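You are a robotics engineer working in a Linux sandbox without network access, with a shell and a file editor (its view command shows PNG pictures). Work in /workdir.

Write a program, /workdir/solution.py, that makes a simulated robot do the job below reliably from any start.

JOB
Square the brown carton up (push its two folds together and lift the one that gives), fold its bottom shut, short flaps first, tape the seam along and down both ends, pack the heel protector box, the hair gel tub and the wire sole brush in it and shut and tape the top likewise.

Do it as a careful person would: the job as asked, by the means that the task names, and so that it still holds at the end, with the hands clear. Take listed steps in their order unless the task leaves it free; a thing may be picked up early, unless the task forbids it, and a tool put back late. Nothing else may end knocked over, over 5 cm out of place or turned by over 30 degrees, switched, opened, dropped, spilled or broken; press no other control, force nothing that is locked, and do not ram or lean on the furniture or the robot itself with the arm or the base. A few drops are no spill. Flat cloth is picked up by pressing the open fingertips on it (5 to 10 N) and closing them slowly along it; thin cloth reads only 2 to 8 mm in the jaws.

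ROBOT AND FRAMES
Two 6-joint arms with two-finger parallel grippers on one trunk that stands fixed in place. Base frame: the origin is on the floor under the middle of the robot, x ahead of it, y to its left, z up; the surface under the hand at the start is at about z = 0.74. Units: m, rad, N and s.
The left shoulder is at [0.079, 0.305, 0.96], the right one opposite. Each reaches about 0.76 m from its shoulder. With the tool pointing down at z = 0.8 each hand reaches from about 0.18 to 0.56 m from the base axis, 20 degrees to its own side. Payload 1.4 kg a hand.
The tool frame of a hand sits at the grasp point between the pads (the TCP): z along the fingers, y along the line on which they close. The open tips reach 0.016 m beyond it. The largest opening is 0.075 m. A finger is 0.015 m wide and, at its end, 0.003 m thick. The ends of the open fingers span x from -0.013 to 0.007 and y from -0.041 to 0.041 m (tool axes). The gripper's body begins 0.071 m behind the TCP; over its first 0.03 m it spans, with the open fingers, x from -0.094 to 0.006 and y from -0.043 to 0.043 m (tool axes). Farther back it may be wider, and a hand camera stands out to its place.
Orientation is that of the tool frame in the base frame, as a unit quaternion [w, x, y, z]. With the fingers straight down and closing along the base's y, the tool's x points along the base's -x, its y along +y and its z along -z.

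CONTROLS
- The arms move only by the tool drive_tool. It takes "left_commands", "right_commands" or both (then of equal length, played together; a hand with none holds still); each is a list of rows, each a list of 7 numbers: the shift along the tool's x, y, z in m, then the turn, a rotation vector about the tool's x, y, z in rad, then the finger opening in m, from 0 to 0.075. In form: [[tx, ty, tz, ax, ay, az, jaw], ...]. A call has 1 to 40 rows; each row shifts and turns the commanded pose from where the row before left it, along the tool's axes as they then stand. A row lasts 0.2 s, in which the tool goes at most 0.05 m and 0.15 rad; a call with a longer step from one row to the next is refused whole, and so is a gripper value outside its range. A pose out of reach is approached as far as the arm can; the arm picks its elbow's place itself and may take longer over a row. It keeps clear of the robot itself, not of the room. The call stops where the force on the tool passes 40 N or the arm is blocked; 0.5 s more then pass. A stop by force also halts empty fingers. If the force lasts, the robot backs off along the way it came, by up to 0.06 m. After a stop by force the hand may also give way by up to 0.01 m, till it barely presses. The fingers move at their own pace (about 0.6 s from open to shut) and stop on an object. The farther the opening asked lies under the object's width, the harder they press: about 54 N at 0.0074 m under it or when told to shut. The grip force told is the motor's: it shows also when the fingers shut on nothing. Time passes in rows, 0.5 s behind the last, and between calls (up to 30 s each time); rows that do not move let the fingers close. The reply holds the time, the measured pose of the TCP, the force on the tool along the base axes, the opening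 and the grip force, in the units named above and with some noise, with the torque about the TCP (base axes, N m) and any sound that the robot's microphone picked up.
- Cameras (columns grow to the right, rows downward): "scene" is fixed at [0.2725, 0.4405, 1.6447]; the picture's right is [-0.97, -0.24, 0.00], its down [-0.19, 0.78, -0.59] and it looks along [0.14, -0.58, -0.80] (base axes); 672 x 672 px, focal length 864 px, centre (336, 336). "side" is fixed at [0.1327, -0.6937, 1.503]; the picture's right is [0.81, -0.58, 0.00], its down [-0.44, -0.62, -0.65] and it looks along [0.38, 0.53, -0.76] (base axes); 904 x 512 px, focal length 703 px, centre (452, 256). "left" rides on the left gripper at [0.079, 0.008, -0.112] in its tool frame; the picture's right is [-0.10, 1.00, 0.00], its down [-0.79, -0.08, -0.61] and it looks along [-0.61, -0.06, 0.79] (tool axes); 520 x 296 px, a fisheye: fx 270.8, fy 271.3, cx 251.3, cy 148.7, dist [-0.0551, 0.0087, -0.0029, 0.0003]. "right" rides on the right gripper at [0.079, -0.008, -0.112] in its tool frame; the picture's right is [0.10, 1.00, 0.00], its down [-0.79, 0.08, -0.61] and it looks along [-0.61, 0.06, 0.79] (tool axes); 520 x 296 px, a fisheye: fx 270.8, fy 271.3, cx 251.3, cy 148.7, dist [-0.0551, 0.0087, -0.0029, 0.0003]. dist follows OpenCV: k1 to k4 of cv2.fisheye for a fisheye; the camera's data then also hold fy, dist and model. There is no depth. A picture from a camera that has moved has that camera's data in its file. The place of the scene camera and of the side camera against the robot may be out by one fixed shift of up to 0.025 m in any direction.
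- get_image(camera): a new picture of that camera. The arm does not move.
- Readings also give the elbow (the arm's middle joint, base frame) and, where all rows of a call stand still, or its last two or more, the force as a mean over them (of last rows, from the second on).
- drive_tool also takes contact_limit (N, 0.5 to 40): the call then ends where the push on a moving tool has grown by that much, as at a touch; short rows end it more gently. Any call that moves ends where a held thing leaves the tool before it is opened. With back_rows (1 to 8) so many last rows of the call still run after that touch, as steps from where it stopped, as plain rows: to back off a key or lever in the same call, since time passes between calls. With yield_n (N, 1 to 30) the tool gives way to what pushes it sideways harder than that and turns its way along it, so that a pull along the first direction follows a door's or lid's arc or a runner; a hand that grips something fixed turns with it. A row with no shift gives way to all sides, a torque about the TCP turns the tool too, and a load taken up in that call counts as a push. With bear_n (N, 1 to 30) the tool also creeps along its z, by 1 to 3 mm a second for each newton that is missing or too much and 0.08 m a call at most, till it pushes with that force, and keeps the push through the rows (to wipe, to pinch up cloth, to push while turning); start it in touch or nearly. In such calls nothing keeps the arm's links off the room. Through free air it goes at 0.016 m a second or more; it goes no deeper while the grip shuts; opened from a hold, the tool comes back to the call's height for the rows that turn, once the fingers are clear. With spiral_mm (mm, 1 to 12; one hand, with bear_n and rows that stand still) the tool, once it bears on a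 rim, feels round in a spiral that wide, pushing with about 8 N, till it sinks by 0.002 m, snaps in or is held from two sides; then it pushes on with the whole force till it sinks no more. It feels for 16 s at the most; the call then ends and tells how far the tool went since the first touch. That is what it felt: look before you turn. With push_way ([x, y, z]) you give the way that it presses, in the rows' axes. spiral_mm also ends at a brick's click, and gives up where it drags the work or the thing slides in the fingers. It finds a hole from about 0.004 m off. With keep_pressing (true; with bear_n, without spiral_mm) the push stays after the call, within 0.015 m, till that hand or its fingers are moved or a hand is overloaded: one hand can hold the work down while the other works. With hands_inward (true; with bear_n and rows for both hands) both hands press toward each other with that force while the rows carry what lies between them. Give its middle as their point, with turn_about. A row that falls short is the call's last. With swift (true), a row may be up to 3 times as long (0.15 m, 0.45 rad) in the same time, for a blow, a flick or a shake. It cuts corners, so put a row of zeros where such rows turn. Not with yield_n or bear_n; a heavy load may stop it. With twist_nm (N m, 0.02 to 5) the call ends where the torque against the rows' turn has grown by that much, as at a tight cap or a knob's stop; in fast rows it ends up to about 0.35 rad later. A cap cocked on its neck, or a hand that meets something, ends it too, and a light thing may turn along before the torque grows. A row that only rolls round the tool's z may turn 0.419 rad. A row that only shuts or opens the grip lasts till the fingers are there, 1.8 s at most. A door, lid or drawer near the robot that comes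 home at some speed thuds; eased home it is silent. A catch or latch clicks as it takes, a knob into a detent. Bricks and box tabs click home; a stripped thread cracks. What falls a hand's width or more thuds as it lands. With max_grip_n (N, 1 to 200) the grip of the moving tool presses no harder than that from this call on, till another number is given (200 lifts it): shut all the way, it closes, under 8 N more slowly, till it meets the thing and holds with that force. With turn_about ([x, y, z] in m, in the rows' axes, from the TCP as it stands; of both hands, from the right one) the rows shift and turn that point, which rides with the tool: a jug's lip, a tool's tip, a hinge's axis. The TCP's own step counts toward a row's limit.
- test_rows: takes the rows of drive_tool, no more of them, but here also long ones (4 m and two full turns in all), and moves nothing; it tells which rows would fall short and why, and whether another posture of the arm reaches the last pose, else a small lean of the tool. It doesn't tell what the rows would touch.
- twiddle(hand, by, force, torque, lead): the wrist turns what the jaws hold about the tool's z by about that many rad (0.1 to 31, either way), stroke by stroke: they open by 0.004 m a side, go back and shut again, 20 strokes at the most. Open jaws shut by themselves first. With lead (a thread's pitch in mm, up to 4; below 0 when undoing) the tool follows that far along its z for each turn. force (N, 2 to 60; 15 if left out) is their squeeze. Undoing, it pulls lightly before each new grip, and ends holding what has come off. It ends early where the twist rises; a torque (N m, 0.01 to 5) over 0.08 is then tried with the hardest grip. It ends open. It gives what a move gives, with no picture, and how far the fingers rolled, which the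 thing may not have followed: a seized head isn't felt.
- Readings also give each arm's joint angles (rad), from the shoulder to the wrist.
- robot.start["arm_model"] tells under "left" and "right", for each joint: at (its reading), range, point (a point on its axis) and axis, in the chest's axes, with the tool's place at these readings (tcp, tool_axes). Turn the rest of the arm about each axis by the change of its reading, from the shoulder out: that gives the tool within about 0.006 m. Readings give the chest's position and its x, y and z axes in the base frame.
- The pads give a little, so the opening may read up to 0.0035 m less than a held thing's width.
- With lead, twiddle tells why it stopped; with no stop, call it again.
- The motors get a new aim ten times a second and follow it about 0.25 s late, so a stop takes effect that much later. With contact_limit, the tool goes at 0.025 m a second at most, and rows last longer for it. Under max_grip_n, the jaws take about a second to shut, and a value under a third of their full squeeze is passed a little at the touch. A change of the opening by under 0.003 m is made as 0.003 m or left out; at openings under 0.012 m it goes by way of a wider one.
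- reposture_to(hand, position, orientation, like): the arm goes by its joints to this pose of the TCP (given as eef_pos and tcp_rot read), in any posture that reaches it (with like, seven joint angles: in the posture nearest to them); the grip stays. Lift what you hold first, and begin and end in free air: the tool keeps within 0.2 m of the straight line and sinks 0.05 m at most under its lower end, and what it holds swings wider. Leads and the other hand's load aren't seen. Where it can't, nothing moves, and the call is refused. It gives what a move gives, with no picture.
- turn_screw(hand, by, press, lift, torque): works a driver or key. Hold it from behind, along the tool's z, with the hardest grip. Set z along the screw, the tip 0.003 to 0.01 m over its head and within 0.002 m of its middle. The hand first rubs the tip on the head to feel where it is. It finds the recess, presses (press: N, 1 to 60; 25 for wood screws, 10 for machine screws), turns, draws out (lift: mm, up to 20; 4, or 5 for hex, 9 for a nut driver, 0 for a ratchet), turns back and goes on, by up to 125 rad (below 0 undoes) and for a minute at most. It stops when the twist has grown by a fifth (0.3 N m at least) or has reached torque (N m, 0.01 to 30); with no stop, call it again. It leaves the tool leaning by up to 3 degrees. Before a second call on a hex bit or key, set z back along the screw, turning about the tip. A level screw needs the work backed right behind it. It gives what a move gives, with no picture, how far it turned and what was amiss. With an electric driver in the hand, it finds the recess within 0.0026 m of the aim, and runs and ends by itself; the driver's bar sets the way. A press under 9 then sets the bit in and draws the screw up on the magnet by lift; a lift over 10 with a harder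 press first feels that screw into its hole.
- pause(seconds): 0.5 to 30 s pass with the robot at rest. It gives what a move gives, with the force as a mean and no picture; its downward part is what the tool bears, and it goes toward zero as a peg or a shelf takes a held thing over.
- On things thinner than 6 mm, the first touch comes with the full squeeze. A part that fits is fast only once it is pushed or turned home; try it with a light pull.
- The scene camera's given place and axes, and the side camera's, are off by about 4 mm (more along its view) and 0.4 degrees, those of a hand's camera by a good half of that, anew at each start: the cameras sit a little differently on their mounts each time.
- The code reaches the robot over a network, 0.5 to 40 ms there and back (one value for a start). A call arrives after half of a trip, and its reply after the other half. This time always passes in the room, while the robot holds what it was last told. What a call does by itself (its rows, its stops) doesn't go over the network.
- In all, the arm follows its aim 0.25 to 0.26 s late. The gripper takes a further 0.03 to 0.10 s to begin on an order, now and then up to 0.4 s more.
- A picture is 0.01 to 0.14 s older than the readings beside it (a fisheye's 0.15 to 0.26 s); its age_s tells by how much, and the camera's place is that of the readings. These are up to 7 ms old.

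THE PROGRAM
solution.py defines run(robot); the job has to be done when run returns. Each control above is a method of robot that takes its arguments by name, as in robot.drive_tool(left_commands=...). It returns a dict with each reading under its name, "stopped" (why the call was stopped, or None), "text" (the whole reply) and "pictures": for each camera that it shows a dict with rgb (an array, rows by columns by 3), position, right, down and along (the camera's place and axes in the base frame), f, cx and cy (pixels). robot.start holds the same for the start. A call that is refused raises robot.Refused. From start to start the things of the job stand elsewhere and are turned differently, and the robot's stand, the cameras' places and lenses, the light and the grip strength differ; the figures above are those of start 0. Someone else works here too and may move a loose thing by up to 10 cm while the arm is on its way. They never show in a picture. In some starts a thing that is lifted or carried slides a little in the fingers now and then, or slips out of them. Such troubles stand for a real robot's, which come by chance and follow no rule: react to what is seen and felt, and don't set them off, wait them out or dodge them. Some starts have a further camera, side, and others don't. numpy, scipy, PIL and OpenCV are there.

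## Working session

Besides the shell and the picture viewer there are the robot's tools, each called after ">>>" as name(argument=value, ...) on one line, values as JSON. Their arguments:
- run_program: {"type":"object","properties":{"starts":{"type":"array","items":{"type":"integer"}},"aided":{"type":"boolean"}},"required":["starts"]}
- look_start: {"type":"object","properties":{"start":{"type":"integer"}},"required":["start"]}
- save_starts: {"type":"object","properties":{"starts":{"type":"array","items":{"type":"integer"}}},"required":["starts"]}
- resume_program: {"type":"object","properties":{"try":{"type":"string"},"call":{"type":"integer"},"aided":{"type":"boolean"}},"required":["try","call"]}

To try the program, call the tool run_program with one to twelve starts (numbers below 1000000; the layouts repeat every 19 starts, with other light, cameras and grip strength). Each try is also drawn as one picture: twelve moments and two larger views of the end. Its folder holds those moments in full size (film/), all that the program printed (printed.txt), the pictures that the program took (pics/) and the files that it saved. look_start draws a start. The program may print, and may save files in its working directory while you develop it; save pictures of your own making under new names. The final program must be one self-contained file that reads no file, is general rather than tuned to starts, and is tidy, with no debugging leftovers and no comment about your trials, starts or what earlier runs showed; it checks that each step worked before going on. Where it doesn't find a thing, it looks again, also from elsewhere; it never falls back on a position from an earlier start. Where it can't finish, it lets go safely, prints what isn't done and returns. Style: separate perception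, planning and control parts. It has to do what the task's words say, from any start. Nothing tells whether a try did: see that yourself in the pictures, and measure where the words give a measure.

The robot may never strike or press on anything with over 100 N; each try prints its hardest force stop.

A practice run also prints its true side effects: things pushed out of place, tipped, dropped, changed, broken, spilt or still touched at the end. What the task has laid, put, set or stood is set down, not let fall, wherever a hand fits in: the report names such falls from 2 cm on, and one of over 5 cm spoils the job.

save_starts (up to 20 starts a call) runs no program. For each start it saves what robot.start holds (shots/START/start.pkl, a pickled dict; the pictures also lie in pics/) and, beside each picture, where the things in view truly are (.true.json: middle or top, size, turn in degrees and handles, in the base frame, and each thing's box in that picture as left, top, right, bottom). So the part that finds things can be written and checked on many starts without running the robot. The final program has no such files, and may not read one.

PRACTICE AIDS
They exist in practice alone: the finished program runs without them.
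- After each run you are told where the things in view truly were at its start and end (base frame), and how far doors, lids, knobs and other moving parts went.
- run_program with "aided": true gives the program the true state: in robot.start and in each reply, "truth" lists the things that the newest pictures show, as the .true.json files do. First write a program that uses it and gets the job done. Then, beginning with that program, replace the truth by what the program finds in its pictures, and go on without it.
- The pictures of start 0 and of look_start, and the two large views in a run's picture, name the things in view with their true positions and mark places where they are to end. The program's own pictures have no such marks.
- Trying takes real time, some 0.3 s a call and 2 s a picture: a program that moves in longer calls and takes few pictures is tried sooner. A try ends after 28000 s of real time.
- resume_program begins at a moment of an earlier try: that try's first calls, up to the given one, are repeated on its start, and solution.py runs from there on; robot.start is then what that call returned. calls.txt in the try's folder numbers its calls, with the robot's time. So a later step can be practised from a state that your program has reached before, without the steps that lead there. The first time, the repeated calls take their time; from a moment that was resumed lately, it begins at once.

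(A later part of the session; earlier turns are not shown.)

```bash
cd /workdir && cat src/c_control.py src/d0_hands.py
```

```text
# =============================================================================
# Control
# =============================================================================

ROW_TIME, MAX_ROWS = 0.2, 40
STIFFNESS = vec(80, 80, 80, 10, 10, 10)  # N m per rad, from the shoulder to the wrist
LEVERS = vec(0.5, 0.5, 0.35, 0.25, 0.19, 0.06)  # about how far the fingertips are from each joint's axis
FINGERTIP = vec(0, 0, 0.016)
NO_FORCE = np.zeros(3)
# An arm that ends a call much farther from its command counts as blocked: in a firm push, and in a light one.
MAX_STRAIN, LIGHT_STRAIN = 0.114, 0.085


class Trouble(Exception):
    """A step that did not work."""


class OutOfReach(Trouble):
    """A step that cannot be done where the thing now is."""


class Arm:
    """One arm: its model, its last reading, its true pose by that, the pose aimed at and the pose that it was told for it."""

    def __init__(self, side, reading, model):
        self.side = side
        self.flaws = Flaws(Kinematics(model[side], np.array(reading["chest position"])))
        self.body = Body(self.flaws.nominal)
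        self.kin = self.body.kin = self.flaws.kin
        self.carry()
        self.read(reading)
        self.aim, self.told, self.adrift = self.pose, self.reading, False
        self.push = NO_FORCE  # the force that the working point of the tool is to exert
        self.trim = np.zeros(6)  # what is added to the joints against friction and unforeseen loads
        self.jaw = OPEN if self.width > OPEN - 0.003 else self.width

    def read(self, reading):
        w, x, y, z = reading[self.side + "_tcp_rot"]
        self.reading = pose(reading[self.side + "_eef_pos"], Rotation.from_quat([x, y, z, w]).as_matrix())
        self.force = np.array(reading.get(self.side + "_mean force", reading[self.side + "_ft_force"]))
        self.moment = np.array(reading[self.side + "_moment"])
        self.width = reading[self.side + "_grip_width"]
        self.q = np.array(reading[self.side + "_joint angles"])[[0, 1, 3, 4, 5, 6]]
        self.stance = self.q, self.kin.burden(self.q, self.weight_at, self.weight)
        self.pose = self.flaws.true(self.reading, *self.stance)

    def calibrate(self, flaws):
        """Take a better guess at the arm's flaws; the arm itself stays where it is."""
        before, self.flaws, self.kin, self.body.kin = self.pose, flaws, flaws.kin, flaws.kin
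        self.pose = flaws.true(self.reading, *self.stance)
        self.aim = self.pose @ inverse(before) @ self.aim

    def carry(self, cargo=np.zeros((0, 4)), weight=0.0, weight_at=np.zeros(3)):
        """Note what the hand holds: its balls, its weight and where that acts."""
        self.cargo, self.weight, self.weight_at, self.point = cargo, weight, weight_at, FINGERTIP

    def relax(self):
        """Aim at where the hand is."""
        self.aim, self.push, self.trim = self.pose, NO_FORCE, np.zeros(6)

    @property
    def lag(self):
        """From where the working point is to where it is aimed, leaving out the way in which it pushes."""
        lag = apply(self.aim, self.point) - apply(self.pose, self.point)
        return lag - self.push * (self.push @ lag) / max(self.push @ self.push, 1e-9)

    def give(self, T, push):
        """The posture at a pose, and how far its soft joints give way under the load and the push."""
        q = self.kin.joints(T)
        torque = sum((force[..., None, :] @ self.kin.jacobian(q, apply(T, point))[..., :3, :])[..., 0, :]
                     for point, force in ((self.point, push), (self.weight_at, Z * self.weight)))
        return q, torque / STIFFNESS

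    def loaded(self, T, push, strain=MAX_STRAIN):
        """The pose to tell so that the soft arm stands at T while it bears its load and pushes."""
        q, give = self.give(T, push)
        behind = (T if gap(T, self.pose)[0] < 0.04 else self.aim)[:3, 3] - self.pose[:3, 3]
        motors = q - self.flaws.sag * self.kin.burden(q, self.weight_at, self.weight)
        shares = np.arange(25, -1, -1)[:, None] / 25
        told = self.flaws.nominal.forward(motors + shares * (give + self.trim)) @ inverse(self.kin.forward(q)) @ T
        bearable = np.linalg.norm(told[:, :3, 3] - told[-1, :3, 3] + behind, axis=1) < strain
        return told[bearable.argmax() if bearable.any() else -1]

    def retrim(self, most, gain=0.8):
        """Make up for what the arm trails behind its aim, with about so many newtons at most."""
        limit = most * LEVERS / STIFFNESS
        wanted = shifted(self.aim, apply(self.pose, self.point) + self.lag - apply(self.aim, self.point))
        self.trim = np.clip(self.trim + gain * (self.kin.joints(wanted) - self.kin.joints(self.pose)), -limit, limit)

    def margin(self, T, push=NO_FORCE):
        """How far (rad) the arm stays from its limits at a pose, and at the pose that it is told for that."""
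        q, give = self.give(T, push)
        return np.minimum(self.kin.margin(T), self.kin.slack(q + give))

    def held(self, jaw=None):
        """The balls that ride on the tool: its cargo, then the hand."""
        return np.vstack([self.cargo, self.body.hand(max(self.jaw, self.width) if jaw is None else jaw)])

    def claim(self, path=None, jaw=None):
        """The room that the arm takes from the other one along a path: truly, and as the robot reckons it."""
        held, stances = self.held(jaw), [self.give(*stage) for stage in path or [(self.aim, self.push)]]
        return np.hstack([(self.body.balls(q, held), self.body.reckoned(q + give, held)) for q, give in stances])


class Rig:
    """The robot, driven by tool poses in the base frame. A stage is a pose, or a pose and a push."""

    def __init__(self, robot, model=None):
        self.robot = robot
        self.left, self.right = self.arms = [Arm(s, robot.start, model or robot.start["arm_model"]) for s in SIDES]
        self.reply, self.sounds = robot.start, []

    def note(self, reply):
        """Take in a reply: its readings and the sounds that it tells of."""
        self.reply = reply
        self.sounds += re.findall(r"\w+", " ".join(re.findall(r"heard:(.*)", reply["text"])))
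        for arm in self.arms:
            arm.read(reply)
        return reply

    def follow(self, paths, jaws=None, speed=0.15, spin=0.6, strain=MAX_STRAIN, **options):
        """Lead the arms through their lists of stages, in step. Returns why it stopped just short of the end, or None."""
        jaws, paths = jaws or {}, dict(paths)
        for a in self.arms:
            if a.adrift:
                self._take_over(a)
                paths.setdefault(a, [(a.aim, a.push)])
        arms = [a for a in self.arms if a in paths or a in jaws]
        steps = {a: [(a.aim, a.push, a.told)] for a in arms}
        stages = max([len(p) for p in paths.values()] + [1])
        for i in range(stages):
            goals, most = {}, strain if i == stages - 1 else MAX_STRAIN
            for a in arms:
                stage = paths[a][min(i, len(paths[a]) - 1)] if a in paths else (a.aim, a.push)
                aim, push = stage if isinstance(stage, tuple) else (stage, NO_FORCE)
                goals[a] = (aim, push, a.loaded(aim, push, most) if a in paths else a.told)
            gaps = [gap(steps[a][-1][2], goals[a][2]) for a in arms]
            count = max(1, *(math.ceil(max(d / speed, r / spin) / ROW_TIME - 1e-6) for d, r in gaps))
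            for a in arms:
                start, goal = steps[a][-1], goals[a]
                steps[a] += [(blend(start[0], goal[0], s), (1 - s) * start[1] + s * goal[1], blend(start[2], goal[2], s))
                             for s in np.arange(1, count + 1) / count]
        for a in arms:
            a.jaw = float(np.clip(jaws.get(a, a.jaw), SHUT, OPEN))
        for first in range(0, len(steps[arms[0]]) - 1, MAX_ROWS):
            parts = {a: steps[a][first:first + MAX_ROWS + 1] for a in arms}
            rows = {a.side + "_commands": [self._row(A[2], B[2], a.jaw) for A, B in zip(p, p[1:])]
                    for a, p in parts.items()}
            reply = self.note(self.robot.drive_tool(**rows, **options))
            stopped = reply["stopped"] or ("out of reach" if "out of reach" in reply["text"] else None)
            for a in arms:
                a.aim, a.push, a.told = steps[a][-1] if stopped else parts[a][-1]
            if stopped:
                for a in self.arms if reply["stopped"] else arms:
                    a.trim, a.adrift = a.trim / 2, True
                if "force" in stopped or max(gap(a.pose, a.aim)[0] for a in arms) > 0.035:
                    for a in self.arms:
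                        a.relax()
                    raise Trouble(stopped)
                return stopped
        return None

    def _take_over(self, arm):
        """After a stop the robot's command for the arm is not known; give it a new one where the arm stands."""
        x, y, z, w = Rotation.from_matrix(arm.reading[:3, :3]).as_quat()
        arm.told, arm.adrift = arm.reading, False
        try:
            self.note(self.robot.reposture_to(hand=arm.side, position=arm.told[:3, 3].tolist(), orientation=[w, x, y, z],
                                              like=np.insert(arm.q, 2, 0.0).tolist()))
        except self.robot.Refused as refusal:
            print("The %s arm keeps the command that it was stopped with: %s" % (arm.side, refusal))

    @staticmethod
    def _row(A, B, jaw):
        step = inverse(A) @ B
        return [float(v) for v in (*step[:3, 3], *rotvec(step[:3, :3]), jaw)]

    def move(self, arm, *path, jaw=None, **options):
        return self.follow({arm: list(path)}, {} if jaw is None else {arm: jaw}, **options)

    def other(self, arm):
        return self.right if arm is self.left else self.left

    def travel(self, arm, goal, blocks, jaw=None, speed=0.24):
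        """Take an arm through free air to a pose, round the blocks and the other arm."""
        arm.trim = np.zeros(6)
        held = arm.held(None if jaw is None else max(jaw, arm.width))
        ends, claim = arm.kin.joints(np.array([arm.aim, goal])), self.other(arm).claim()
        route = (find_route(arm.body, held, Obstacles([*blocks, background(arm.body.balls(ends, held))], claim), *ends)
                 or find_route(arm.body, held, Obstacles(blocks, claim), *ends))
        if route is None:
            raise Trouble("the %s arm has no free way" % arm.side)
        path = []
        for a, b in zip(route, route[1:]):
            count = max(1, math.ceil(np.abs(b - a).max() / 0.02))
            path += [arm.kin.forward(a + (b - a) * k / count) for k in range(1, count + 1)]
        rows = [arm.aim]
        for T, ahead in zip(path, path[1:]):
            far, turn = gap(rows[-1], ahead)
            if max(far / speed, turn / 0.7) > 0.9 * ROW_TIME:
                rows.append(T)
        self.move(arm, *rows[1:], goal, jaw=jaw, speed=speed, spin=0.7)

    def creep(self, paths, most=10.0, jaws=None, near=0.005, tries=3, speed=0.06, **options):
        """Lead the arms through their stages, catching up at each, so that they keep to the way against resistance."""
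        for i in range(max(len(p) for p in paths.values())):
            lags = dict.fromkeys(paths, np.inf)
            for _ in range(tries):
                stopped = self.follow({a: [p[min(i, len(p) - 1)]] for a, p in paths.items()},
                                      {a: j[i] for a, j in (jaws or {}).items()}, speed=speed, **options)
                if stopped:
                    return stopped
                for a in paths:
                    stuck = np.linalg.norm(a.lag) > max(0.7 * lags[a], 0.01)
                    a.retrim(most, 2.0 if stuck else 0.8)
                    lags[a] = np.linalg.norm(a.lag)
                if max(lags.values()) < near:
                    break
        return None

    def settle(self, arm, rounds=2):
        """Take out what the soft arm trails behind its aim in free air."""
        for _ in range(rounds):
            if max(np.multiply(gap(arm.pose, arm.aim), (1, 0.1))) < 0.002:
                break
            arm.retrim(8.0)
            self.move(arm, arm.aim)

    def grip(self, arm, jaw, **options):
        return self.follow({}, {arm: jaw}, **options)

    def rest(self, seconds=0.5):
        self.note(self.robot.pause(seconds=seconds))


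# =============================================================================
# Control: what all steps are made of
# =============================================================================

# Each hand waits clear of the other one's work, with its camera toward the carton.
PARKS = {"left": pose((0.33, 0.3, 1.04), hand(-0.9, 0.6)), "right": pose((0.28, -0.55, 0.99), hand(0.35, 0.75))}
LOOKOUTS = vec((0.42, -0.2), (0.44, 0.14), (0.44, -0.55), (0.6, -0.6), (0.33, -0.65), (0.58, -0.1), (0.58, 0.2), (0.33, 0.2), (0.45, 0.42))


def part(paths, first, last=None):
    return {arm: path[first:last] for arm, path in paths.items()}


class Load:
    """A thing in a hand: its frame in the hand's, and the stages by which it was taken."""

    def __init__(self, kind, hold, path):
        self.kind, self.hold, self.path = kind, hold, path


class Hands:
    """Both arms, guided by the eye."""

    def __init__(self, rig, eye):
        self.rig, self.eye = rig, eye
        self.left, self.right = rig.arms
        self.loads, self.homes = {}, {}  # what each hand holds, and where each thing was first taken from

    @property
    def carton(self):
        return self.eye.carton

    def solids(self):
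        return [TABLE_TOP, *TRUNK, *self.eye.blocks(), *(self.carton.blocks() if self.carton else ())]

    def waiting(self, arm):
        """The claim of the other arm while it waits."""
        other = self.rig.other(arm)
        return other.claim([(PARKS[other.side], NO_FORCE)], OPEN)

    # ----- looking

    def park(self, *arms):
        for arm in arms or self.rig.arms:
            if gap(arm.aim, PARKS[arm.side])[0] > 0.015:
                self.rig.travel(arm, PARKS[arm.side], self.solids(), OPEN)

    def view(self, arm, target, sought=(), wall=None):
        """Look at a point with that hand's camera from close by, once the other hand is out of the way."""
        other = self.rig.other(arm)
        self.park(other)
        path = plan_lookout(arm, target, self.solids(), other.claim(), wall)
        self.rig.travel(arm, path[0][0] if path else PARKS[arm.side], self.solids(), OPEN)
        self.eye.look(sought=sought)

    def find(self, name, arm=None):
        """Look for a thing where it should be, and then from elsewhere."""
        eye, spots = self.eye, [vec(*spot, TABLE) for spot in LOOKOUTS]
        first = eye.whereabouts(name)
        if first is not None:
            spots = [first] + sorted(spots, key=lambda spot: math.dist(spot, first))
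        for spot in spots:
            self.view(arm or (self.left if spot[1] > -0.05 else self.right), spot, [name])
            if eye.seen(name):
                return
            if eye.lost(name) and name != "carton":
                eye.forget(name)
            arm = None
        raise Trouble("the %s is not found" % name)

    def inspect(self, expected, arm):
        """See what a step has made of the carton."""
        self.eye.expect(expected)
        self.find("carton", arm)

    def glance(self, expected):
        """Look at the carton with the hands where they are."""
        self.eye.expect(expected)
        self.eye.look()

    # ----- getting to a thing

    def approach(self, paths, *jaws):
        """Bring the hands to the first stages of their paths."""
        if not paths or not all(paths.values()):
            raise OutOfReach("the hands cannot get there")
        for (arm, path), jaw in reversed(list(zip(paths.items(), jaws))):
            self.rig.travel(arm, path[0][0], self.solids(), jaw)
        for arm in paths:
            self.rig.settle(arm)
        return paths

    def reach(self, name, plan, *jaws):
        """Approach the paths that plan() gives, look from there, and plan again if the thing is not where it was."""
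        for _ in range(4):
            before, paths = self.eye.frame(name), self.approach(plan(), *jaws)
            self.eye.look([arm.side for arm in paths])
            if self.eye.lost(name):
                break
            moved = amiss(before, self.eye.frame(name))
            if moved < 0.015:
                return paths if moved < 0.004 else self.approach(plan(), *jaws)
        raise Trouble("the %s is not where it was" % name)

    def pinch(self, *arms):
        """Shut the fingers on flaps."""
        self.rig.follow({}, dict.fromkeys(arms, SHUT), max_grip_n=FULL_GRIP)
        if not all(0.0012 < arm.width < 0.006 for arm in arms):
            raise Trouble("the fingers missed a flap")

    # ----- taking and leaving

    def take(self, arm, kind, plan):
        """Grip a thing and lift it by the first three stages of the path that plan() gives; returns all of that path."""
        rig = self.rig
        self.park(rig.other(arm))
        path = self.reach(kind.name, lambda: {arm: plan()}, kind.jaw)[arm]
        if self.eye.kind(kind.name) is not kind:
            raise Trouble("the %s lies in another way" % kind.name)
        rig.move(arm, path[1], speed=0.08)
        rig.settle(arm)
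        rig.grip(arm, SHUT, max_grip_n=kind.squeeze)
        DBG('took', kind.name, arm.width)
        if abs(arm.width - kind.girth) > 0.008 + 0.005 * kind.fallen:
            raise Trouble("the fingers missed the " + kind.name)
        self.homes.setdefault(kind.name, self.eye.frame(kind.name))
        self.loads[arm] = Load(kind, inverse(arm.pose) @ self.eye.forget(kind.name), path[:3])
        self.bear(arm)
        rig.move(arm, path[2], speed=0.08)
        self.bear(arm)
        return path

    def bear(self, arm, look=False):
        """Make sure that a hand still has its load, if need be see how that sits, and return it."""
        load = self.loads[arm]
        hold = self.eye.see_held(load.kind, arm, load.hold) if look else None
        if arm.width < load.kind.girth / 2:
            raise Trouble("the %s has slipped out" % load.kind.name)
        if look: DBG('held', None if hold is None else (I((inverse(load.hold) @ hold)[:3, 3], 1000), I(rotvec((inverse(load.hold) @ hold)[:3, :3]) / DEG)))
        load.hold = load.hold if hold is None else hold
        arm.carry(placed(load.hold, load.kind.balls), load.kind.weight, apply(load.hold, load.kind.heavy_at))
        return load

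    def release(self, arm, jaw):
        """Open the fingers and note where the load is left."""
        load = self.loads.pop(arm)
        arm.carry()
        self.eye.set_down(load.kind, arm.pose @ load.hold)
        self.rig.grip(arm, jaw)

    def put(self, arm, path=None):
        """Set the load down by the stages of taking it somewhere, or else where it came from."""
        rig, load = self.rig, self.bear(arm)
        back, there, lifted = path or load.path
        rig.travel(arm, lifted[0], self.solids(), speed=0.18)
        self.bear(arm)
        rig.settle(arm)
        rig.move(arm, there, speed=0.06)
        arm.carry()
        rig.move(arm, (there[0], -Z * 2), speed=0.06)
        rig.move(arm, there)
        self.release(arm, load.kind.jaw)
        rig.move(arm, back, speed=0.1)
        self.eye.look([arm.side])

    def withdraw(self, arm):
        """Ease off and draw a hand out of what it was doing."""
        arm.relax()
        self.rig.move(arm, arm.pose, speed=0.1)
        if arm not in self.loads and arm.jaw < arm.width - 0.001:
            self.rig.grip(arm, arm.width + 0.016)
        path = plan_withdrawal(arm, Obstacles(self.solids(), self.rig.other(arm).claim()))
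        if path:
            self.rig.move(arm, *path, speed=0.08)

    def let_go(self):
        """Put down what the hands hold and park them."""
        self.rig.rest(1.0)
        for arm, load in list(self.loads.items()):
            if arm.width < load.kind.girth / 2:
                self.eye.drop(self.loads.pop(arm).kind.name, arm.pose[:3, 3])
                arm.carry()
        for arm in self.rig.arms:
            if gap(arm.pose, PARKS[arm.side])[0] > 0.03:
                self.withdraw(arm)
        for arm in list(self.loads):
            self.park(self.rig.other(arm))
            self.put(arm)
        self.park()

    def achieve(self, done, step, tries):
        """Repeat a step till it is seen to have worked; after a mishap, let go and find the carton first."""
        upset = False
        for tried in range(tries + 1):
            try:
                if upset:
                    self.let_go()
                    if self.carton:
                        self.inspect(self.carton, self.right)
                    SHOW('again'); MARK()
                if done():
                    return True
                upset = False
                if tried < tries:
                    step()
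                    MARK()
            except Trouble as trouble:
                print("A step did not work:", trouble)
                WHERE(trouble)
                upset = True
        return False
```

```bash
cd /workdir && ls runs/100_start25 runs/100_start25/film | head -40; cat tools/state.py; cat tools/seg.py
```

```text
runs/100_start25:
calls.txt
dev.txt
film
film.png
log.pkl
pics
printed.txt
sights.pkl
solution.py

runs/100_start25/film:
00_0s.png
01_20s.png
02_60s.png
03_89s.png
04_124s.png
05_176s.png
06_221s.png
07_285s.png
08_321s.png
09_364s.png
10_418s.png
11_454s.png
exec(open('/workdir/tools/layouts.py').read().split("if __name__")[0])
import time
class Rb: start=start(0)
def state(t):
    """job as at the mark whose time is t (newest such)"""
    f=max((f for f in glob.glob('/workdir/states/*.pkl') if abs(float(os.path.basename(f).split('_')[0])-t)<0.051),key=os.path.getmtime)
    d=pload(f); rig=Rig(Rb); MEM.clear(); MEM.update(d['mem'])
    for a,v in zip(rig.arms,d['arms']): a.__dict__.update(v); a.kin=a.body.kin=a.flaws.kin; a.pose=a.aim.copy(); a.width=a.jaw
    eye=DevEye(rig); j=Job(rig,eye); CTX.update(rig=rig,eye=eye,job=j); j.__dict__.update(MEM.get('job',{})); return j
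_choose=choose
VERB=[0]
def choose(arm,stages,jaw,cost=0.0,least=0.0):
    p=_choose(arm,stages,jaw,cost,least)
    if p is None and VERB[0]: print(arm.side); why(arm,stages,jaw,1)
    return p
"""seg.py RUN t0 t1 side [thing]: hand, lag, force and a thing's truth call by call"""
exec(open('/workdir/tools/state.py').read())
import sys
run,t0,t1,side=sys.argv[1],float(sys.argv[2]),float(sys.argv[3]),{'l':'left','r':'right'}[sys.argv[4][0]]
for l in load_log('runs/'+run):
    if t0<=l['t']<=t1:
        r=l[side]; s=''
        for n,t in l['truth'].items():
            if len(sys.argv)>5 and sys.argv[5] in n and not n.startswith('brown'): s=f"{I(t['centre'],1000)} y{t['yaw']:.0f} t{t.get('tilt')}"
        if len(sys.argv)>5 and sys.argv[5]=='carton' and true_carton(l['truth']): s=cs(true_carton(l['truth']))
        extra=[x for x in r['text'].split('\n') if x.strip() and not x.startswith(('time_s','left_','right_','chest','left joints allow','right joints allow')) and 'stops so far' not in x]
        print(l['t'],I(apply(r['pose'],TIP),1000),'z'+I(r['pose'][:3,2],100),'lag'+I(apply(r['aim'],TIP)-apply(r['pose'],TIP),1000),'F'+I(r['F']),r['w'],s.replace('-0 ','0 '),' '.join(extra)[:60])
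```

```bash
cd /workdir && cat src/dbg.py; cat exp/all.py; cat tools/mk.sh; cat tools/final.py; cat src/e0_run.txt
```

```text
# ---- development helpers
import pickle, sys, os, json
np.set_printoptions(precision=4, suppress=True, linewidth=200)
MEM={}
Carton.taped=()
import builtins
def print(*a,**k):
    if os.path.exists('/workdir/tools') and os.getcwd()=='/workdir': return builtins.print(*a,**k)
    with open('dev.txt','a') as f: builtins.print(*a,**k,file=f)
import io
class _P(pickle.Pickler):
    def persistent_id(s,o): return o.__name__ if isinstance(o,type) and globals().get(o.__name__) is o and o.__module__==__name__ else None
    def reducer_override(s,o):
        if type(o).__module__==__name__ and not isinstance(o,type) and hasattr(o,'__dict__') and not callable(o): return (object.__new__,(type(o),),o.__dict__)
        return NotImplemented
class _U(pickle.Unpickler):
    def persistent_load(s,n): return globals()[n]
def pdump(o,f):
    with open(f,'wb') as h: _P(h).dump(o)
def pload(f):
    with open(f,'rb') as h: return _U(h).load()
def _key(r):
    return '/workdir/states/'+'_'.join(str(v) for v in [r['time_s'],*r['left_eef_pos'],*r['right_eef_pos']])+'.pkl'
def mark(rig,tag=''):
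    """remember the bookkeeping so that a try can be resumed here"""
    rig.rest(); MEM['n']=rig.robot.n
    pdump(dict(arms=[{k:v for k,v in a.__dict__.items() if k not in ('kin','body','pose','force','moment','width','q','reading','stance')} for a in rig.arms],mem=MEM),_key(rig.reply))
    print(f"<{tag}t{rig.reply['time_s']} c{rig.robot.n}>",end=' ')
class Counter:
    def __init__(s,r): s._r=r; s.n=0; s.start=r.start; s.Refused=r.Refused; s.truths={}
    def __getattr__(s,k):
        f=getattr(s._r,k)
        def g(**kw):
            s.n+=1
            r=f(**kw)
            if k=='get_image': s.truths[kw['camera']]=things(r)
            return r
        return g
def get_rig(robot):
    robot=Counter(robot)
    rig=Rig(robot, robot.start.get('arm_model') or pickle.load(open('/workdir/shots/0/start.pkl','rb'))['arm_model'])
    r=robot.start; now=np.array([r['time_s'],*r['left_eef_pos'],*r['right_eef_pos']])
    cand=sorted((np.linalg.norm((np.array(f[:-4].split('_'),float)-now)*([0.002]+[1]*6)),-os.path.getmtime('/workdir/states/'+f),f) for f in os.listdir('/workdir/states'))
    if r['time_s']>0: print('resume at',now,'nearest',cand[0][0])
    if r['time_s']>0 and cand[0][0]<0.03:
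        d=pload('/workdir/states/'+cand[0][2])
        if 'arms' in d:
            for a,v in zip(rig.arms,d['arms']): a.__dict__.update(v); a.kin=a.body.kin=a.flaws.kin; a.read(r)
        else:
            for a,t,j in zip(rig.arms,d['told'],d['jaw']): a.told=t; a.aim=t; a.jaw=j
        MEM.update(d['mem']); robot.n=MEM.get('n',0)
    return rig
def tip_pose(p,R):
    return pose(np.array(p)-0.016*R[:,2],R)
def flat_frame(th):
    c=th['brown carton']
    return pose([c['centre'][0],c['centre'][1],0.74],rot(Z*c['yaw']*DEG))
def things(reply):
    t=reply.get('truth')
    if t is None: return {}
    if isinstance(t,dict): t=t.get('things',t)
    return {x['name']:x for x in t}
def tr(rig, names=None):
    th=things(rig.reply)
    out=[]
    c=th.get('brown carton')
    w=th.get('brown carton left wall') or th.get('brown carton right wall')
    if w and w['now']>60: out.append(box_str(th))
    elif c: out.append(f"C{c['centre']} y{c['yaw']:.0f} t{c['tilt']}".replace(', ',' '))
    g=lambda n: f"{th['brown carton '+n]['now']:.0f}" if 'brown carton '+n in th else '?'
    if th:
        out.append('W '+g('left wall')+' '+g('right wall'))
        for e in ('bottom','top'): out.append(e[0]+' '+' '.join(g(f'{s} {e} flap') for s in ('left','right','front','back')))
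    for n in names or []:
        if n in th: out.append(f"{n.split()[-1]} {th[n]['centre']} y{th[n]['yaw']} t{th[n].get('tilt')}".replace(', ',' '))
    return '|'.join(out)
def I(v,k=1): return '('+' '.join(f'{x*k:.0f}' for x in v)+')'
def st(rig, tag, arms=None, names=None):
    s=f"[{tag}] "
    for a in (rig.arms if arms is None else arms):
        d=a.pose[:3,3]-a.aim[:3,3]
        s+=f"{a.side[0].upper()}{I(a.pose[:3,3],1000)} lag{I(d,1000)} F{I(a.force)} "
    extra=''
    print(s+tr(rig,names), ('STOP '+str(rig.reply['stopped'])[:80]) if rig.reply.get('stopped') else '', extra or '')
_n=[0]
def snap(rig, tag, *cams):
    for c in cams:
        r=rig.robot.get_image(camera=c)
        if 'truth' in r: rig.reply=dict(rig.reply, truth=r['truth'])
        p=r['pictures'][c]
        _n[0]+=1
        cv2.imwrite(f"s{_n[0]:03d}_{tag}_{c}.png", p['rgb'][:,:,::-1])
        pickle.dump(dict(pic=p, truth=things(r), q={a.side:a.q for a in rig.arms}, pose={a.side:a.pose for a in rig.arms}), open(f"s{_n[0]:03d}_{tag}_{c}.pkl",'wb'))

LOG=[]
_follow=Rig.follow
def _logged(self,*a,**k):
    for arm,p in a[0].items():
        m=min(arm.flaws.nominal.margin(arm.loaded(*(s if isinstance(s,tuple) else (s,NO_FORCE)))) for s in p)
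        if m<0.01: print('!!MARGIN',arm.side,round(m,3))
    r=_follow(self,*a,**k)
    extra=[l for l in self.reply['text'].split('\n') if not l.startswith(('time_s','left_','right_','chest','left joints allow','right joints allow')) and 'stops so far' not in l]
    extra=[l for l in extra if l.strip()!='heard: rip']
    if extra: print('  <'+' | '.join(extra).replace('heard: ','').replace('; the commanded pose is now the measured one','').replace('stopped in ','')[:150]+'>',end='')
    LOG.append(dict(t=self.reply['time_s'],stop=r,truth=things(self.reply),**{x.side:dict(told=x.told.copy(),aim=x.aim.copy(),text=self.reply['text'],pose=x.pose.copy(),q=x.q.copy(),F=x.force.copy(),M=x.moment.copy(),w=x.width) for x in self.arms}))
    with open('log.pkl','ab') as f: pickle.dump(LOG[-1],f)
    return r
Rig.follow=_logged
def load_log(d):
    out=[]
    with open(d+'/log.pkl','rb') as f:
        while True:
            try: out.append(pickle.load(f))
            except EOFError: return out

def true_carton(th,nan=False):
    NAMES={0:'right',1:'front',2:'left',3:'back'}
    g=lambda n: th.get('brown carton'+n)
    w=g(' left wall') or g(' right wall')
    ang=w['now'] if w else 180-g(' back wall')['now'] if g(' back wall') else None
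    if ang is None: return None
    c=Carton(np.eye(4),(ang-90)*DEG); A=[];B=[]
    for s,n in NAMES.items():
        t=g('' if n=='front' else f' {n} wall')
        if t: A.append(apply(c.wall(s),[0,0.0018,0])); B.append(t['centre'])
        for e,en in ((-1,'bottom'),(1,'top')):
            t=g(f' {n} {en} flap')
            if t: A.append(c.flap(s,e)[:3,3]); B.append(t['pivot']); c.flaps[e][s]=t['now']*DEG
            elif nan: c.flaps[e][s]=np.nan
    A=np.array(A);B=np.array(B)
    if len(A)<3 or np.linalg.svd(A-A.mean(0))[1][1]<0.03: return None
    R=Rotation.align_vectors(B-B.mean(0),A-A.mean(0))[0].as_matrix()
    c.frame=pose(B.mean(0)-R@A.mean(0),R)
    return c
def box_str(th):
    c=true_carton(th)
    return '?' if c is None else f"box{I(c.frame[:3,3],1000)} yaw{yaw_of(c.frame)/DEG:.0f} up{I(c.frame[:3,2],100)}"
def true_blocks(th, carton=True, skip=()):
    out=[]
    for n,t in th.items():
        if 'size' in t and 'centre' in t and not n.startswith('brown') and n not in skip:
            out.append(Block(pose(t['centre'],rot(Z*t['yaw']*DEG)),t['size']))
    if carton and true_carton(th): out+=list(true_carton(th).panels().values())
    return out
def see(rig,cams=('scene','side')):
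    """merge what the fixed cameras truly show into MEM['th']"""
    th={k:v for k,v in MEM.get('th',{}).items() if not k.startswith('brown')}
    for c in cams:
        try: th.update(things(rig.robot.get_image(camera=c)))
        except rig.robot.Refused: pass
    MEM['th']=th; rig.reply=dict(rig.reply,truth=list(th.values()))
    return th
def why(arm,stages,jaw,k=3):
    """which stage, ball and block bind the best reachable candidates"""
    m=np.min([arm.margin(s.poses,s.push) for s in stages],0); ok=np.flatnonzero(m>0.05)
    if not len(ok): print('no reach; best',m.max(),[round(float(arm.margin(s.poses,s.push).max()),2) for s in stages]); return
    B=[arm.body.balls(arm.kin.joints(s.poses[ok]),arm.held(jaw)) for s in stages]
    room=np.array([s.space.room(arm.body,arm.held(jaw),*arm.give(s.poses[ok],s.push)) for s in stages])
    for j in np.argsort(-room.min(0))[:k]:
        i=room[:,j].argmin(); d=stages[i].space.distances(B[i][j][2:]); w=np.unravel_index(d.argmin(),d.shape)
        print(' z',I(stages[i].poses[ok[j]][:3,2],100),'x',I(stages[i].poses[ok[j]][:3,0],100),'rooms',I(room[:,j],1000),'ball,block',int(w[0]),int(w[1]),I([d.min()],1000))

def named_like(c,R):
    z180=lambda c: c.reversed()
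    return max((c,c.flipped(),z180(c),z180(c.flipped())),key=lambda k:np.trace(k.frame[:3,:3].T@R))
def true_sheet(th):
    F=flat_frame(th); return Carton.lying(F[0,3],F[1,3],yaw_of(F),88*DEG)
def cs(c): return f"c{I(c.frame[:3,3],1000)} yaw{yaw_of(c.frame)/DEG:.0f} z{I(c.frame[:3,2],100)} sk{c.skew/DEG:.0f} +{I(c.flaps[1]/DEG)} -{I(c.flaps[-1]/DEG)}"

NAMES={'gun':'red tape gun','board':'goods board',**{g.name:g.name for g in GOODS}}
def true_frame(th,name):
    t=th.get(NAMES[name])
    return t and pose(t['centre']-Z*t['size'][2]/2*(name!='gun'),rot(Z*t['yaw']*DEG))
def carton_error(c,th):
    t=true_carton(th,True)
    if t is None: return None,None
    t=named_like(t,c.frame[:3,:3])
    return t,np.concatenate([(c.frame[:3,3]-t.frame[:3,3])*1000,[gap(c.frame,t.frame)[1]/DEG,(c.skew-t.skew)/DEG],np.nan_to_num(c.flaps[1]-t.flaps[1])/DEG])
def errors(eye,th,every=False):
    s=''
    for n in (TUB.name,'board'):
        if eye.knows(n) and true_frame(th,n) is not None and eye.fit.support(n)[0]>0.4: CTX['gauge']=(eye.frame(n)-true_frame(th,n))[:3,3]*(1,1,0)
    g=CTX.get('gauge',np.zeros(3))
    for n,t in eye.belief.things().items():
        t=t.moved(shifted(t.frame,-g))
        sup=eye.fit.support(n); tag=f"[{sup[0]:.2f} {sup[1]}]"
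        if n=='carton':
            T,e=carton_error(t,th)
            if T is not None and (every or np.abs(e[:3]).max()>3.5 or e[3]>2 or abs(e[4])>3 or np.abs(e[5:]).max()>7): s+=f" C{I(e[:3])}{e[3]:.0f} sk{e[4]:.0f} {I(e[5:])}"+tag
        elif true_frame(th,n) is not None:
            T=true_frame(th,n); d=t.frame[:3,3]-T[:3,3]; a=wrap(2*(yaw_of(t.frame)-yaw_of(T)))/2/DEG if 'tub' not in n else 0
            if every or (np.abs(d).max()>(0.009 if n=='gun' else 0.005) or abs(a)>4) and sup[1]: s+=f" {n.split()[-1]}{I(d,1000)}{a:.0f}"+tag
    return s.replace('-0','0')
class DevEye(Eye):
    """the real eye, with records and a comparison with the truth"""
    def __init__(s,rig):
        if 'eye' in MEM: s.rig=rig; s.fit=None; s.__dict__.update(MEM['eye'])
        else: Eye.__init__(s,rig)
    def save(s): MEM['eye']={k:v for k,v in s.__dict__.items() if k not in ('rig','fit')}
    def digest(s,views,sought=(),held=None):
        th={}
        for v in views: th.update(s.rig.robot.truths.get(v.name,{}))
        import inspect
        rec=dict(t=s.rig.reply['time_s'],step=[x.function for x in inspect.stack(0)[2:6]],prior=s.belief,last_seen=s.last_seen,kinds=dict(s.kinds),sought=list(sought),held=held,truth=th,views=[],tools={a.side:a.pose for a in s.rig.arms})
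        for v in views:
            w=copy.copy(v); w.rgb=cv2.imencode('.png',v.rgb.astype(np.uint8))[1]; w.free=cv2.imencode('.png',v.free)[1]; rec['views'].append(w)
        with open('sights.pkl','ab') as f: _P(f).dump(rec)
        Eye.digest(s,views,sought,held); s.th=th
        e=errors(s,th)
        if e: print(f"  EYE@{rec['t']:.0f}"+e)
        if th: s.rig.reply=dict(s.rig.reply,truth=list(th.values()))

CTX={}
def DBG(*a): print(*a)
def MARK():
    j=CTX['job']; MEM['job']={k:v for k,v in j.__dict__.items() if k in ('homes','surveyed','torn','squeezes','stowed','places','sealed')}
    if not j.loads and MEM.get('at')!=(CTX['rig'].robot.n,MEM.get('k')): CTX['eye'].save(); MEM['at']=(CTX['rig'].robot.n+1,MEM.get('k')); mark(CTX['rig'])
def SKIP(): return MEM.get('k',0)
def PASSED():
    MEM['k']=SKIP()+1
    if SKIP()>=CTX.get('upto',99): raise SystemExit
def WHERE(e):
    import traceback
    print('   @t%s'%CTX['rig'].reply['time_s'],'>'.join(f.name for f in traceback.extract_tb(e.__traceback__) if f.name not in ('achieve','<lambda>','in_place')),'' if not isinstance(e,OutOfReach) else e)
    MEM['woes']=MEM.get('woes',0)+1; CTX['woes']=CTX.get('woes',0)+1
    if CTX['woes']>CTX.get('most',99): raise SystemExit
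def SHOW(tag):
    rig=CTX['rig']; th=things(rig.reply)
    c=true_carton(th); old=CTX['eye'].carton
    if c is not None and old is not None: c=named_like(c,CTX.get('R',old.frame[:3,:3])); CTX['R']=c.frame[:3,:3]
    print(f'[{tag}]',cs(c).replace('z(0 0 100)','').replace('-0 ','0 ').replace('-0)','0)').replace('z(0 0 100)','').split(' -(')[0] if c else '?')
def get_job(robot):
    rig=get_rig(robot); eye=DevEye(rig); j=Job(rig,eye); CTX.update(rig=rig,eye=eye,job=j); j.__dict__.update(MEM.get('job',{}))
    if 'eye' in MEM: eye.look()
    return j
def ROLLER():
    R=CTX['rig'].right; c=CTX['eye'].carton
    print(I((apply(R.pose,R.point)-apply(R.aim,R.point))@c.frame[:3,:3],1000)+I(R.force@c.frame[:3,:3]),end=' ')
def GOOD(g):
    t=CTX['eye'].th.get(g.name); c=CTX['eye'].carton
    print('   good',(I(apply(inverse(c.frame),t['centre'])+Z*(0.0446-g.size[2]/2),1000),round(wrap(t['yaw']*DEG-yaw_of(c.frame))/DEG),t.get('tilt')) if t else '?')
V2=[0]
def DBG2(*a):
    if V2[0]: print('   ',*a)
def run(robot):
    CTX.update(most=4,upto=99)
    j=get_job(robot)
    try: builtins.print('LEFT',j.do()[:1])
    except SystemExit: builtins.print('stopped at task',SKIP())
#!/bin/bash
# usage: mk.sh exp/foo.py  -> builds an experiment as solution.py
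cd /workdir
cat $(ls src/[a-d]*_*.py | LC_ALL=C sort) src/dbg.py "$@" > solution.py
python3 -m py_compile solution.py
"""builds the dev-free program: final.py [out]"""
import glob,re,sys,py_compile
s=''.join(open(f).read() for f in sorted(glob.glob('/workdir/src/[a-d]*_*.py')))+open('/workdir/src/e0_run.txt').read()
out=[]
for l in s.split('\n'):
    t=l.strip()
    if re.match(r'(if look: )?(DBG2?|SHOW|MARK|GOOD|WHERE|PASSED|ROLLER)\(',t) or t.startswith(('arm.note =','places[-1].rating')) or 'SKIP()' in t: continue
    out.append(l)
f=sys.argv[1] if len(sys.argv)>1 else '/workdir/solution.py'
open(f,'w').write('\n'.join(out)); py_compile.compile(f,doraise=True)
print(f,len(out),'lines; longest',max(map(len,out)))


def run(robot):
    try:
        left_over = Job(rig := Rig(robot), Eye(rig)).do()
    except robot.Refused as refusal:
        left_over = ["the rest of the job, for the robot refused a call: %s" % refusal]
    print("Not done: " + "; ".join(left_over) if left_over else "The job is done.")
```

```bash
cd /workdir && python3 tools/seg.py 100_start25 150 165 r carton | cut -c1-200; echo; python3 tools/seg.py 100_start25 150 165 l | cut -c1-150;  echo; grep -n "squared" runs/100_start24/dev.txt runs/100_start27/dev.txt runs/100_start28/dev.txt runs/100_start29/dev.txt runs/100_start30/dev.txt -A1 | cut -c1-150
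```

```text
151.6 (398 -439 742) z(11 55 -83) lag(-2 3 2) F(1 -2 2) 0.0051 c(429 -256 746) yaw80 z(-98 18 -1) sk-88 +(0 0 0 1) -(0 0 0 0) 
153.3 (399 -419 744) z(11 58 -81) lag(1 -2 0) F(2 -11 0) 0.0048 c(429 -256 746) yaw80 z(-98 18 -1) sk-88 +(0 0 0 1) -(0 0 0 0) 
154.8 (401 -416 746) z(11 58 -80) lag(-2 -5 1) F(-4 -14 -0) 0.0042 c(430 -256 747) yaw80 z(-98 17 -0) sk-88 +(0 0 0 1) -(0 0 0 0) 
155.7 (403 -415 749) z(12 59 -80) lag(-3 -6 2) F(-2 -17 -2) 0.0038 c(430 -256 749) yaw80 z(-99 17 0) sk-88 +(0 0 0 1) -(0 0 0 0) 
156.4 (404 -415 757) z(12 58 -80) lag(-4 -5 3) F(-1 -19 0) 0.0038 c(431 -256 753) yaw80 z(-99 17 1) sk-88 +(0 0 0 1) -(0 0 0 0) 
157.2 (405 -414 768) z(12 58 -81) lag(-5 -3 3) F(-6 -17 2) 0.0038 c(431 -256 758) yaw80 z(-99 17 1) sk-88 +(0 0 0 1) -(0 0 0 0) 
158.0 (406 -414 780) z(13 57 -81) lag(-5 0 4) F(0 -19 0) 0.0042 c(432 -255 764) yaw81 z(-99 16 1) sk-88 +(0 0 0 1) -(0 0 0 0) 
158.8 (411 -413 795) z(14 54 -83) lag(-8 6 6) F(-5 -12 2) 0.0042 c(435 -254 771) yaw82 z(-99 15 1) sk-88 +(0 0 0 1) -(0 0 0 0) 
159.7 (414 -410 811) z(15 52 -84) lag(-10 16 8) F(2 -17 2) 0.0042 c(436 -253 779) yaw82 z(-99 14 2) sk-88 +(0 0 0 1) -(0 0 0 0) 
160.6 (421 -407 829) z(16 47 -87) lag(-13 31 10) F(-0 -14 1) 0.0042 c(440 -250 788) yaw83 z(-99 13 2) sk-88 +(0 0 0 1) -(0 0 0 0) 
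163.3 (396 -436 785) z(10 56 -82) lag(0 -1 -1) F(-2 3 0) 0.0051 c(439 -261 746) yaw84 z(-99 10 -1) sk-88 +(0 0 0 1) -(0 0 0 0) heard: thud

151.6 (457 -66 737) z(-0 -52 -86) lag(6 -6 5) F(-7 6 5) 0.0  
153.3 (449 -92 738) z(-2 -55 -84) lag(12 3 5) F(-12 14 3) 0.0  
154.8 (447 -94 740) z(-3 -55 -83) lag(14 6 2) F(14 11 1) 0.0  
155.7 (445 -95 739) z(-4 -55 -83) lag(16 7 3) F(-10 26 4) 0.0  
156.4 (445 -95 740) z(-4 -55 -83) lag(15 7 3) F(-0 22 2) 0.0  
157.2 (445 -95 740) z(-4 -55 -83) lag(15 7 3) F(2 19 2) 0.0  
158.0 (446 -94 739) z(-3 -55 -83) lag(14 6 3) F(-11 24 3) 0.0  
158.8 (447 -94 739) z(-3 -55 -83) lag(14 5 3) F(4 12 2) 0.0  
159.7 (447 -93 739) z(-3 -55 -84) lag(13 5 4) F(2 11 2) 0.0  
160.6 (448 -92 739) z(-2 -55 -84) lag(12 4 4) F(2 9 2) 0.0  
163.3 (459 -75 777) z(0 -54 -84) lag(4 3 5) F(-2 0 -2) 0.0  heard: thud

runs/100_start24/dev.txt:8:<t79.7 c74> [squared] c(428 -186 808) yaw-96 z(-99 10 0) sk7 +(0 0 0 0)
runs/100_start24/dev.txt-9-<t119.6 c114> Done: squaring the carton up
--
runs/100_start27/dev.txt:10:<t109.0 c102> [squared] c(436 -190 809) yaw-99 z(-99 16 0) sk5 +(0 0 0 0)
runs/100_start27/dev.txt-11-<t148.7 c141> Done: squaring the carton up
--
runs/100_start28/dev.txt:7:<t77.7 c76> [squared] c(431 -200 808) yaw-99 z(-99 15 0) sk6 +(0 0 0 0)
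runs/100_start28/dev.txt-8-<t117.7 c116> Done: squaring the carton up
--
runs/100_start29/dev.txt:7:<t83.1 c74> [squared] c(432 -188 808) yaw-98 z(-99 15 0) sk7 +(0 0 0 0)
runs/100_start29/dev.txt-8-<t124.4 c114> Done: squaring the carton up
--
runs/100_start30/dev.txt:7:<t77.1 c75> [squared] c(436 -198 808) yaw-98 z(-99 14 0) sk7 +(0 0 0 0)
runs/100_start30/dev.txt-8-<t116.1 c114> Done: squaring the carton up
```

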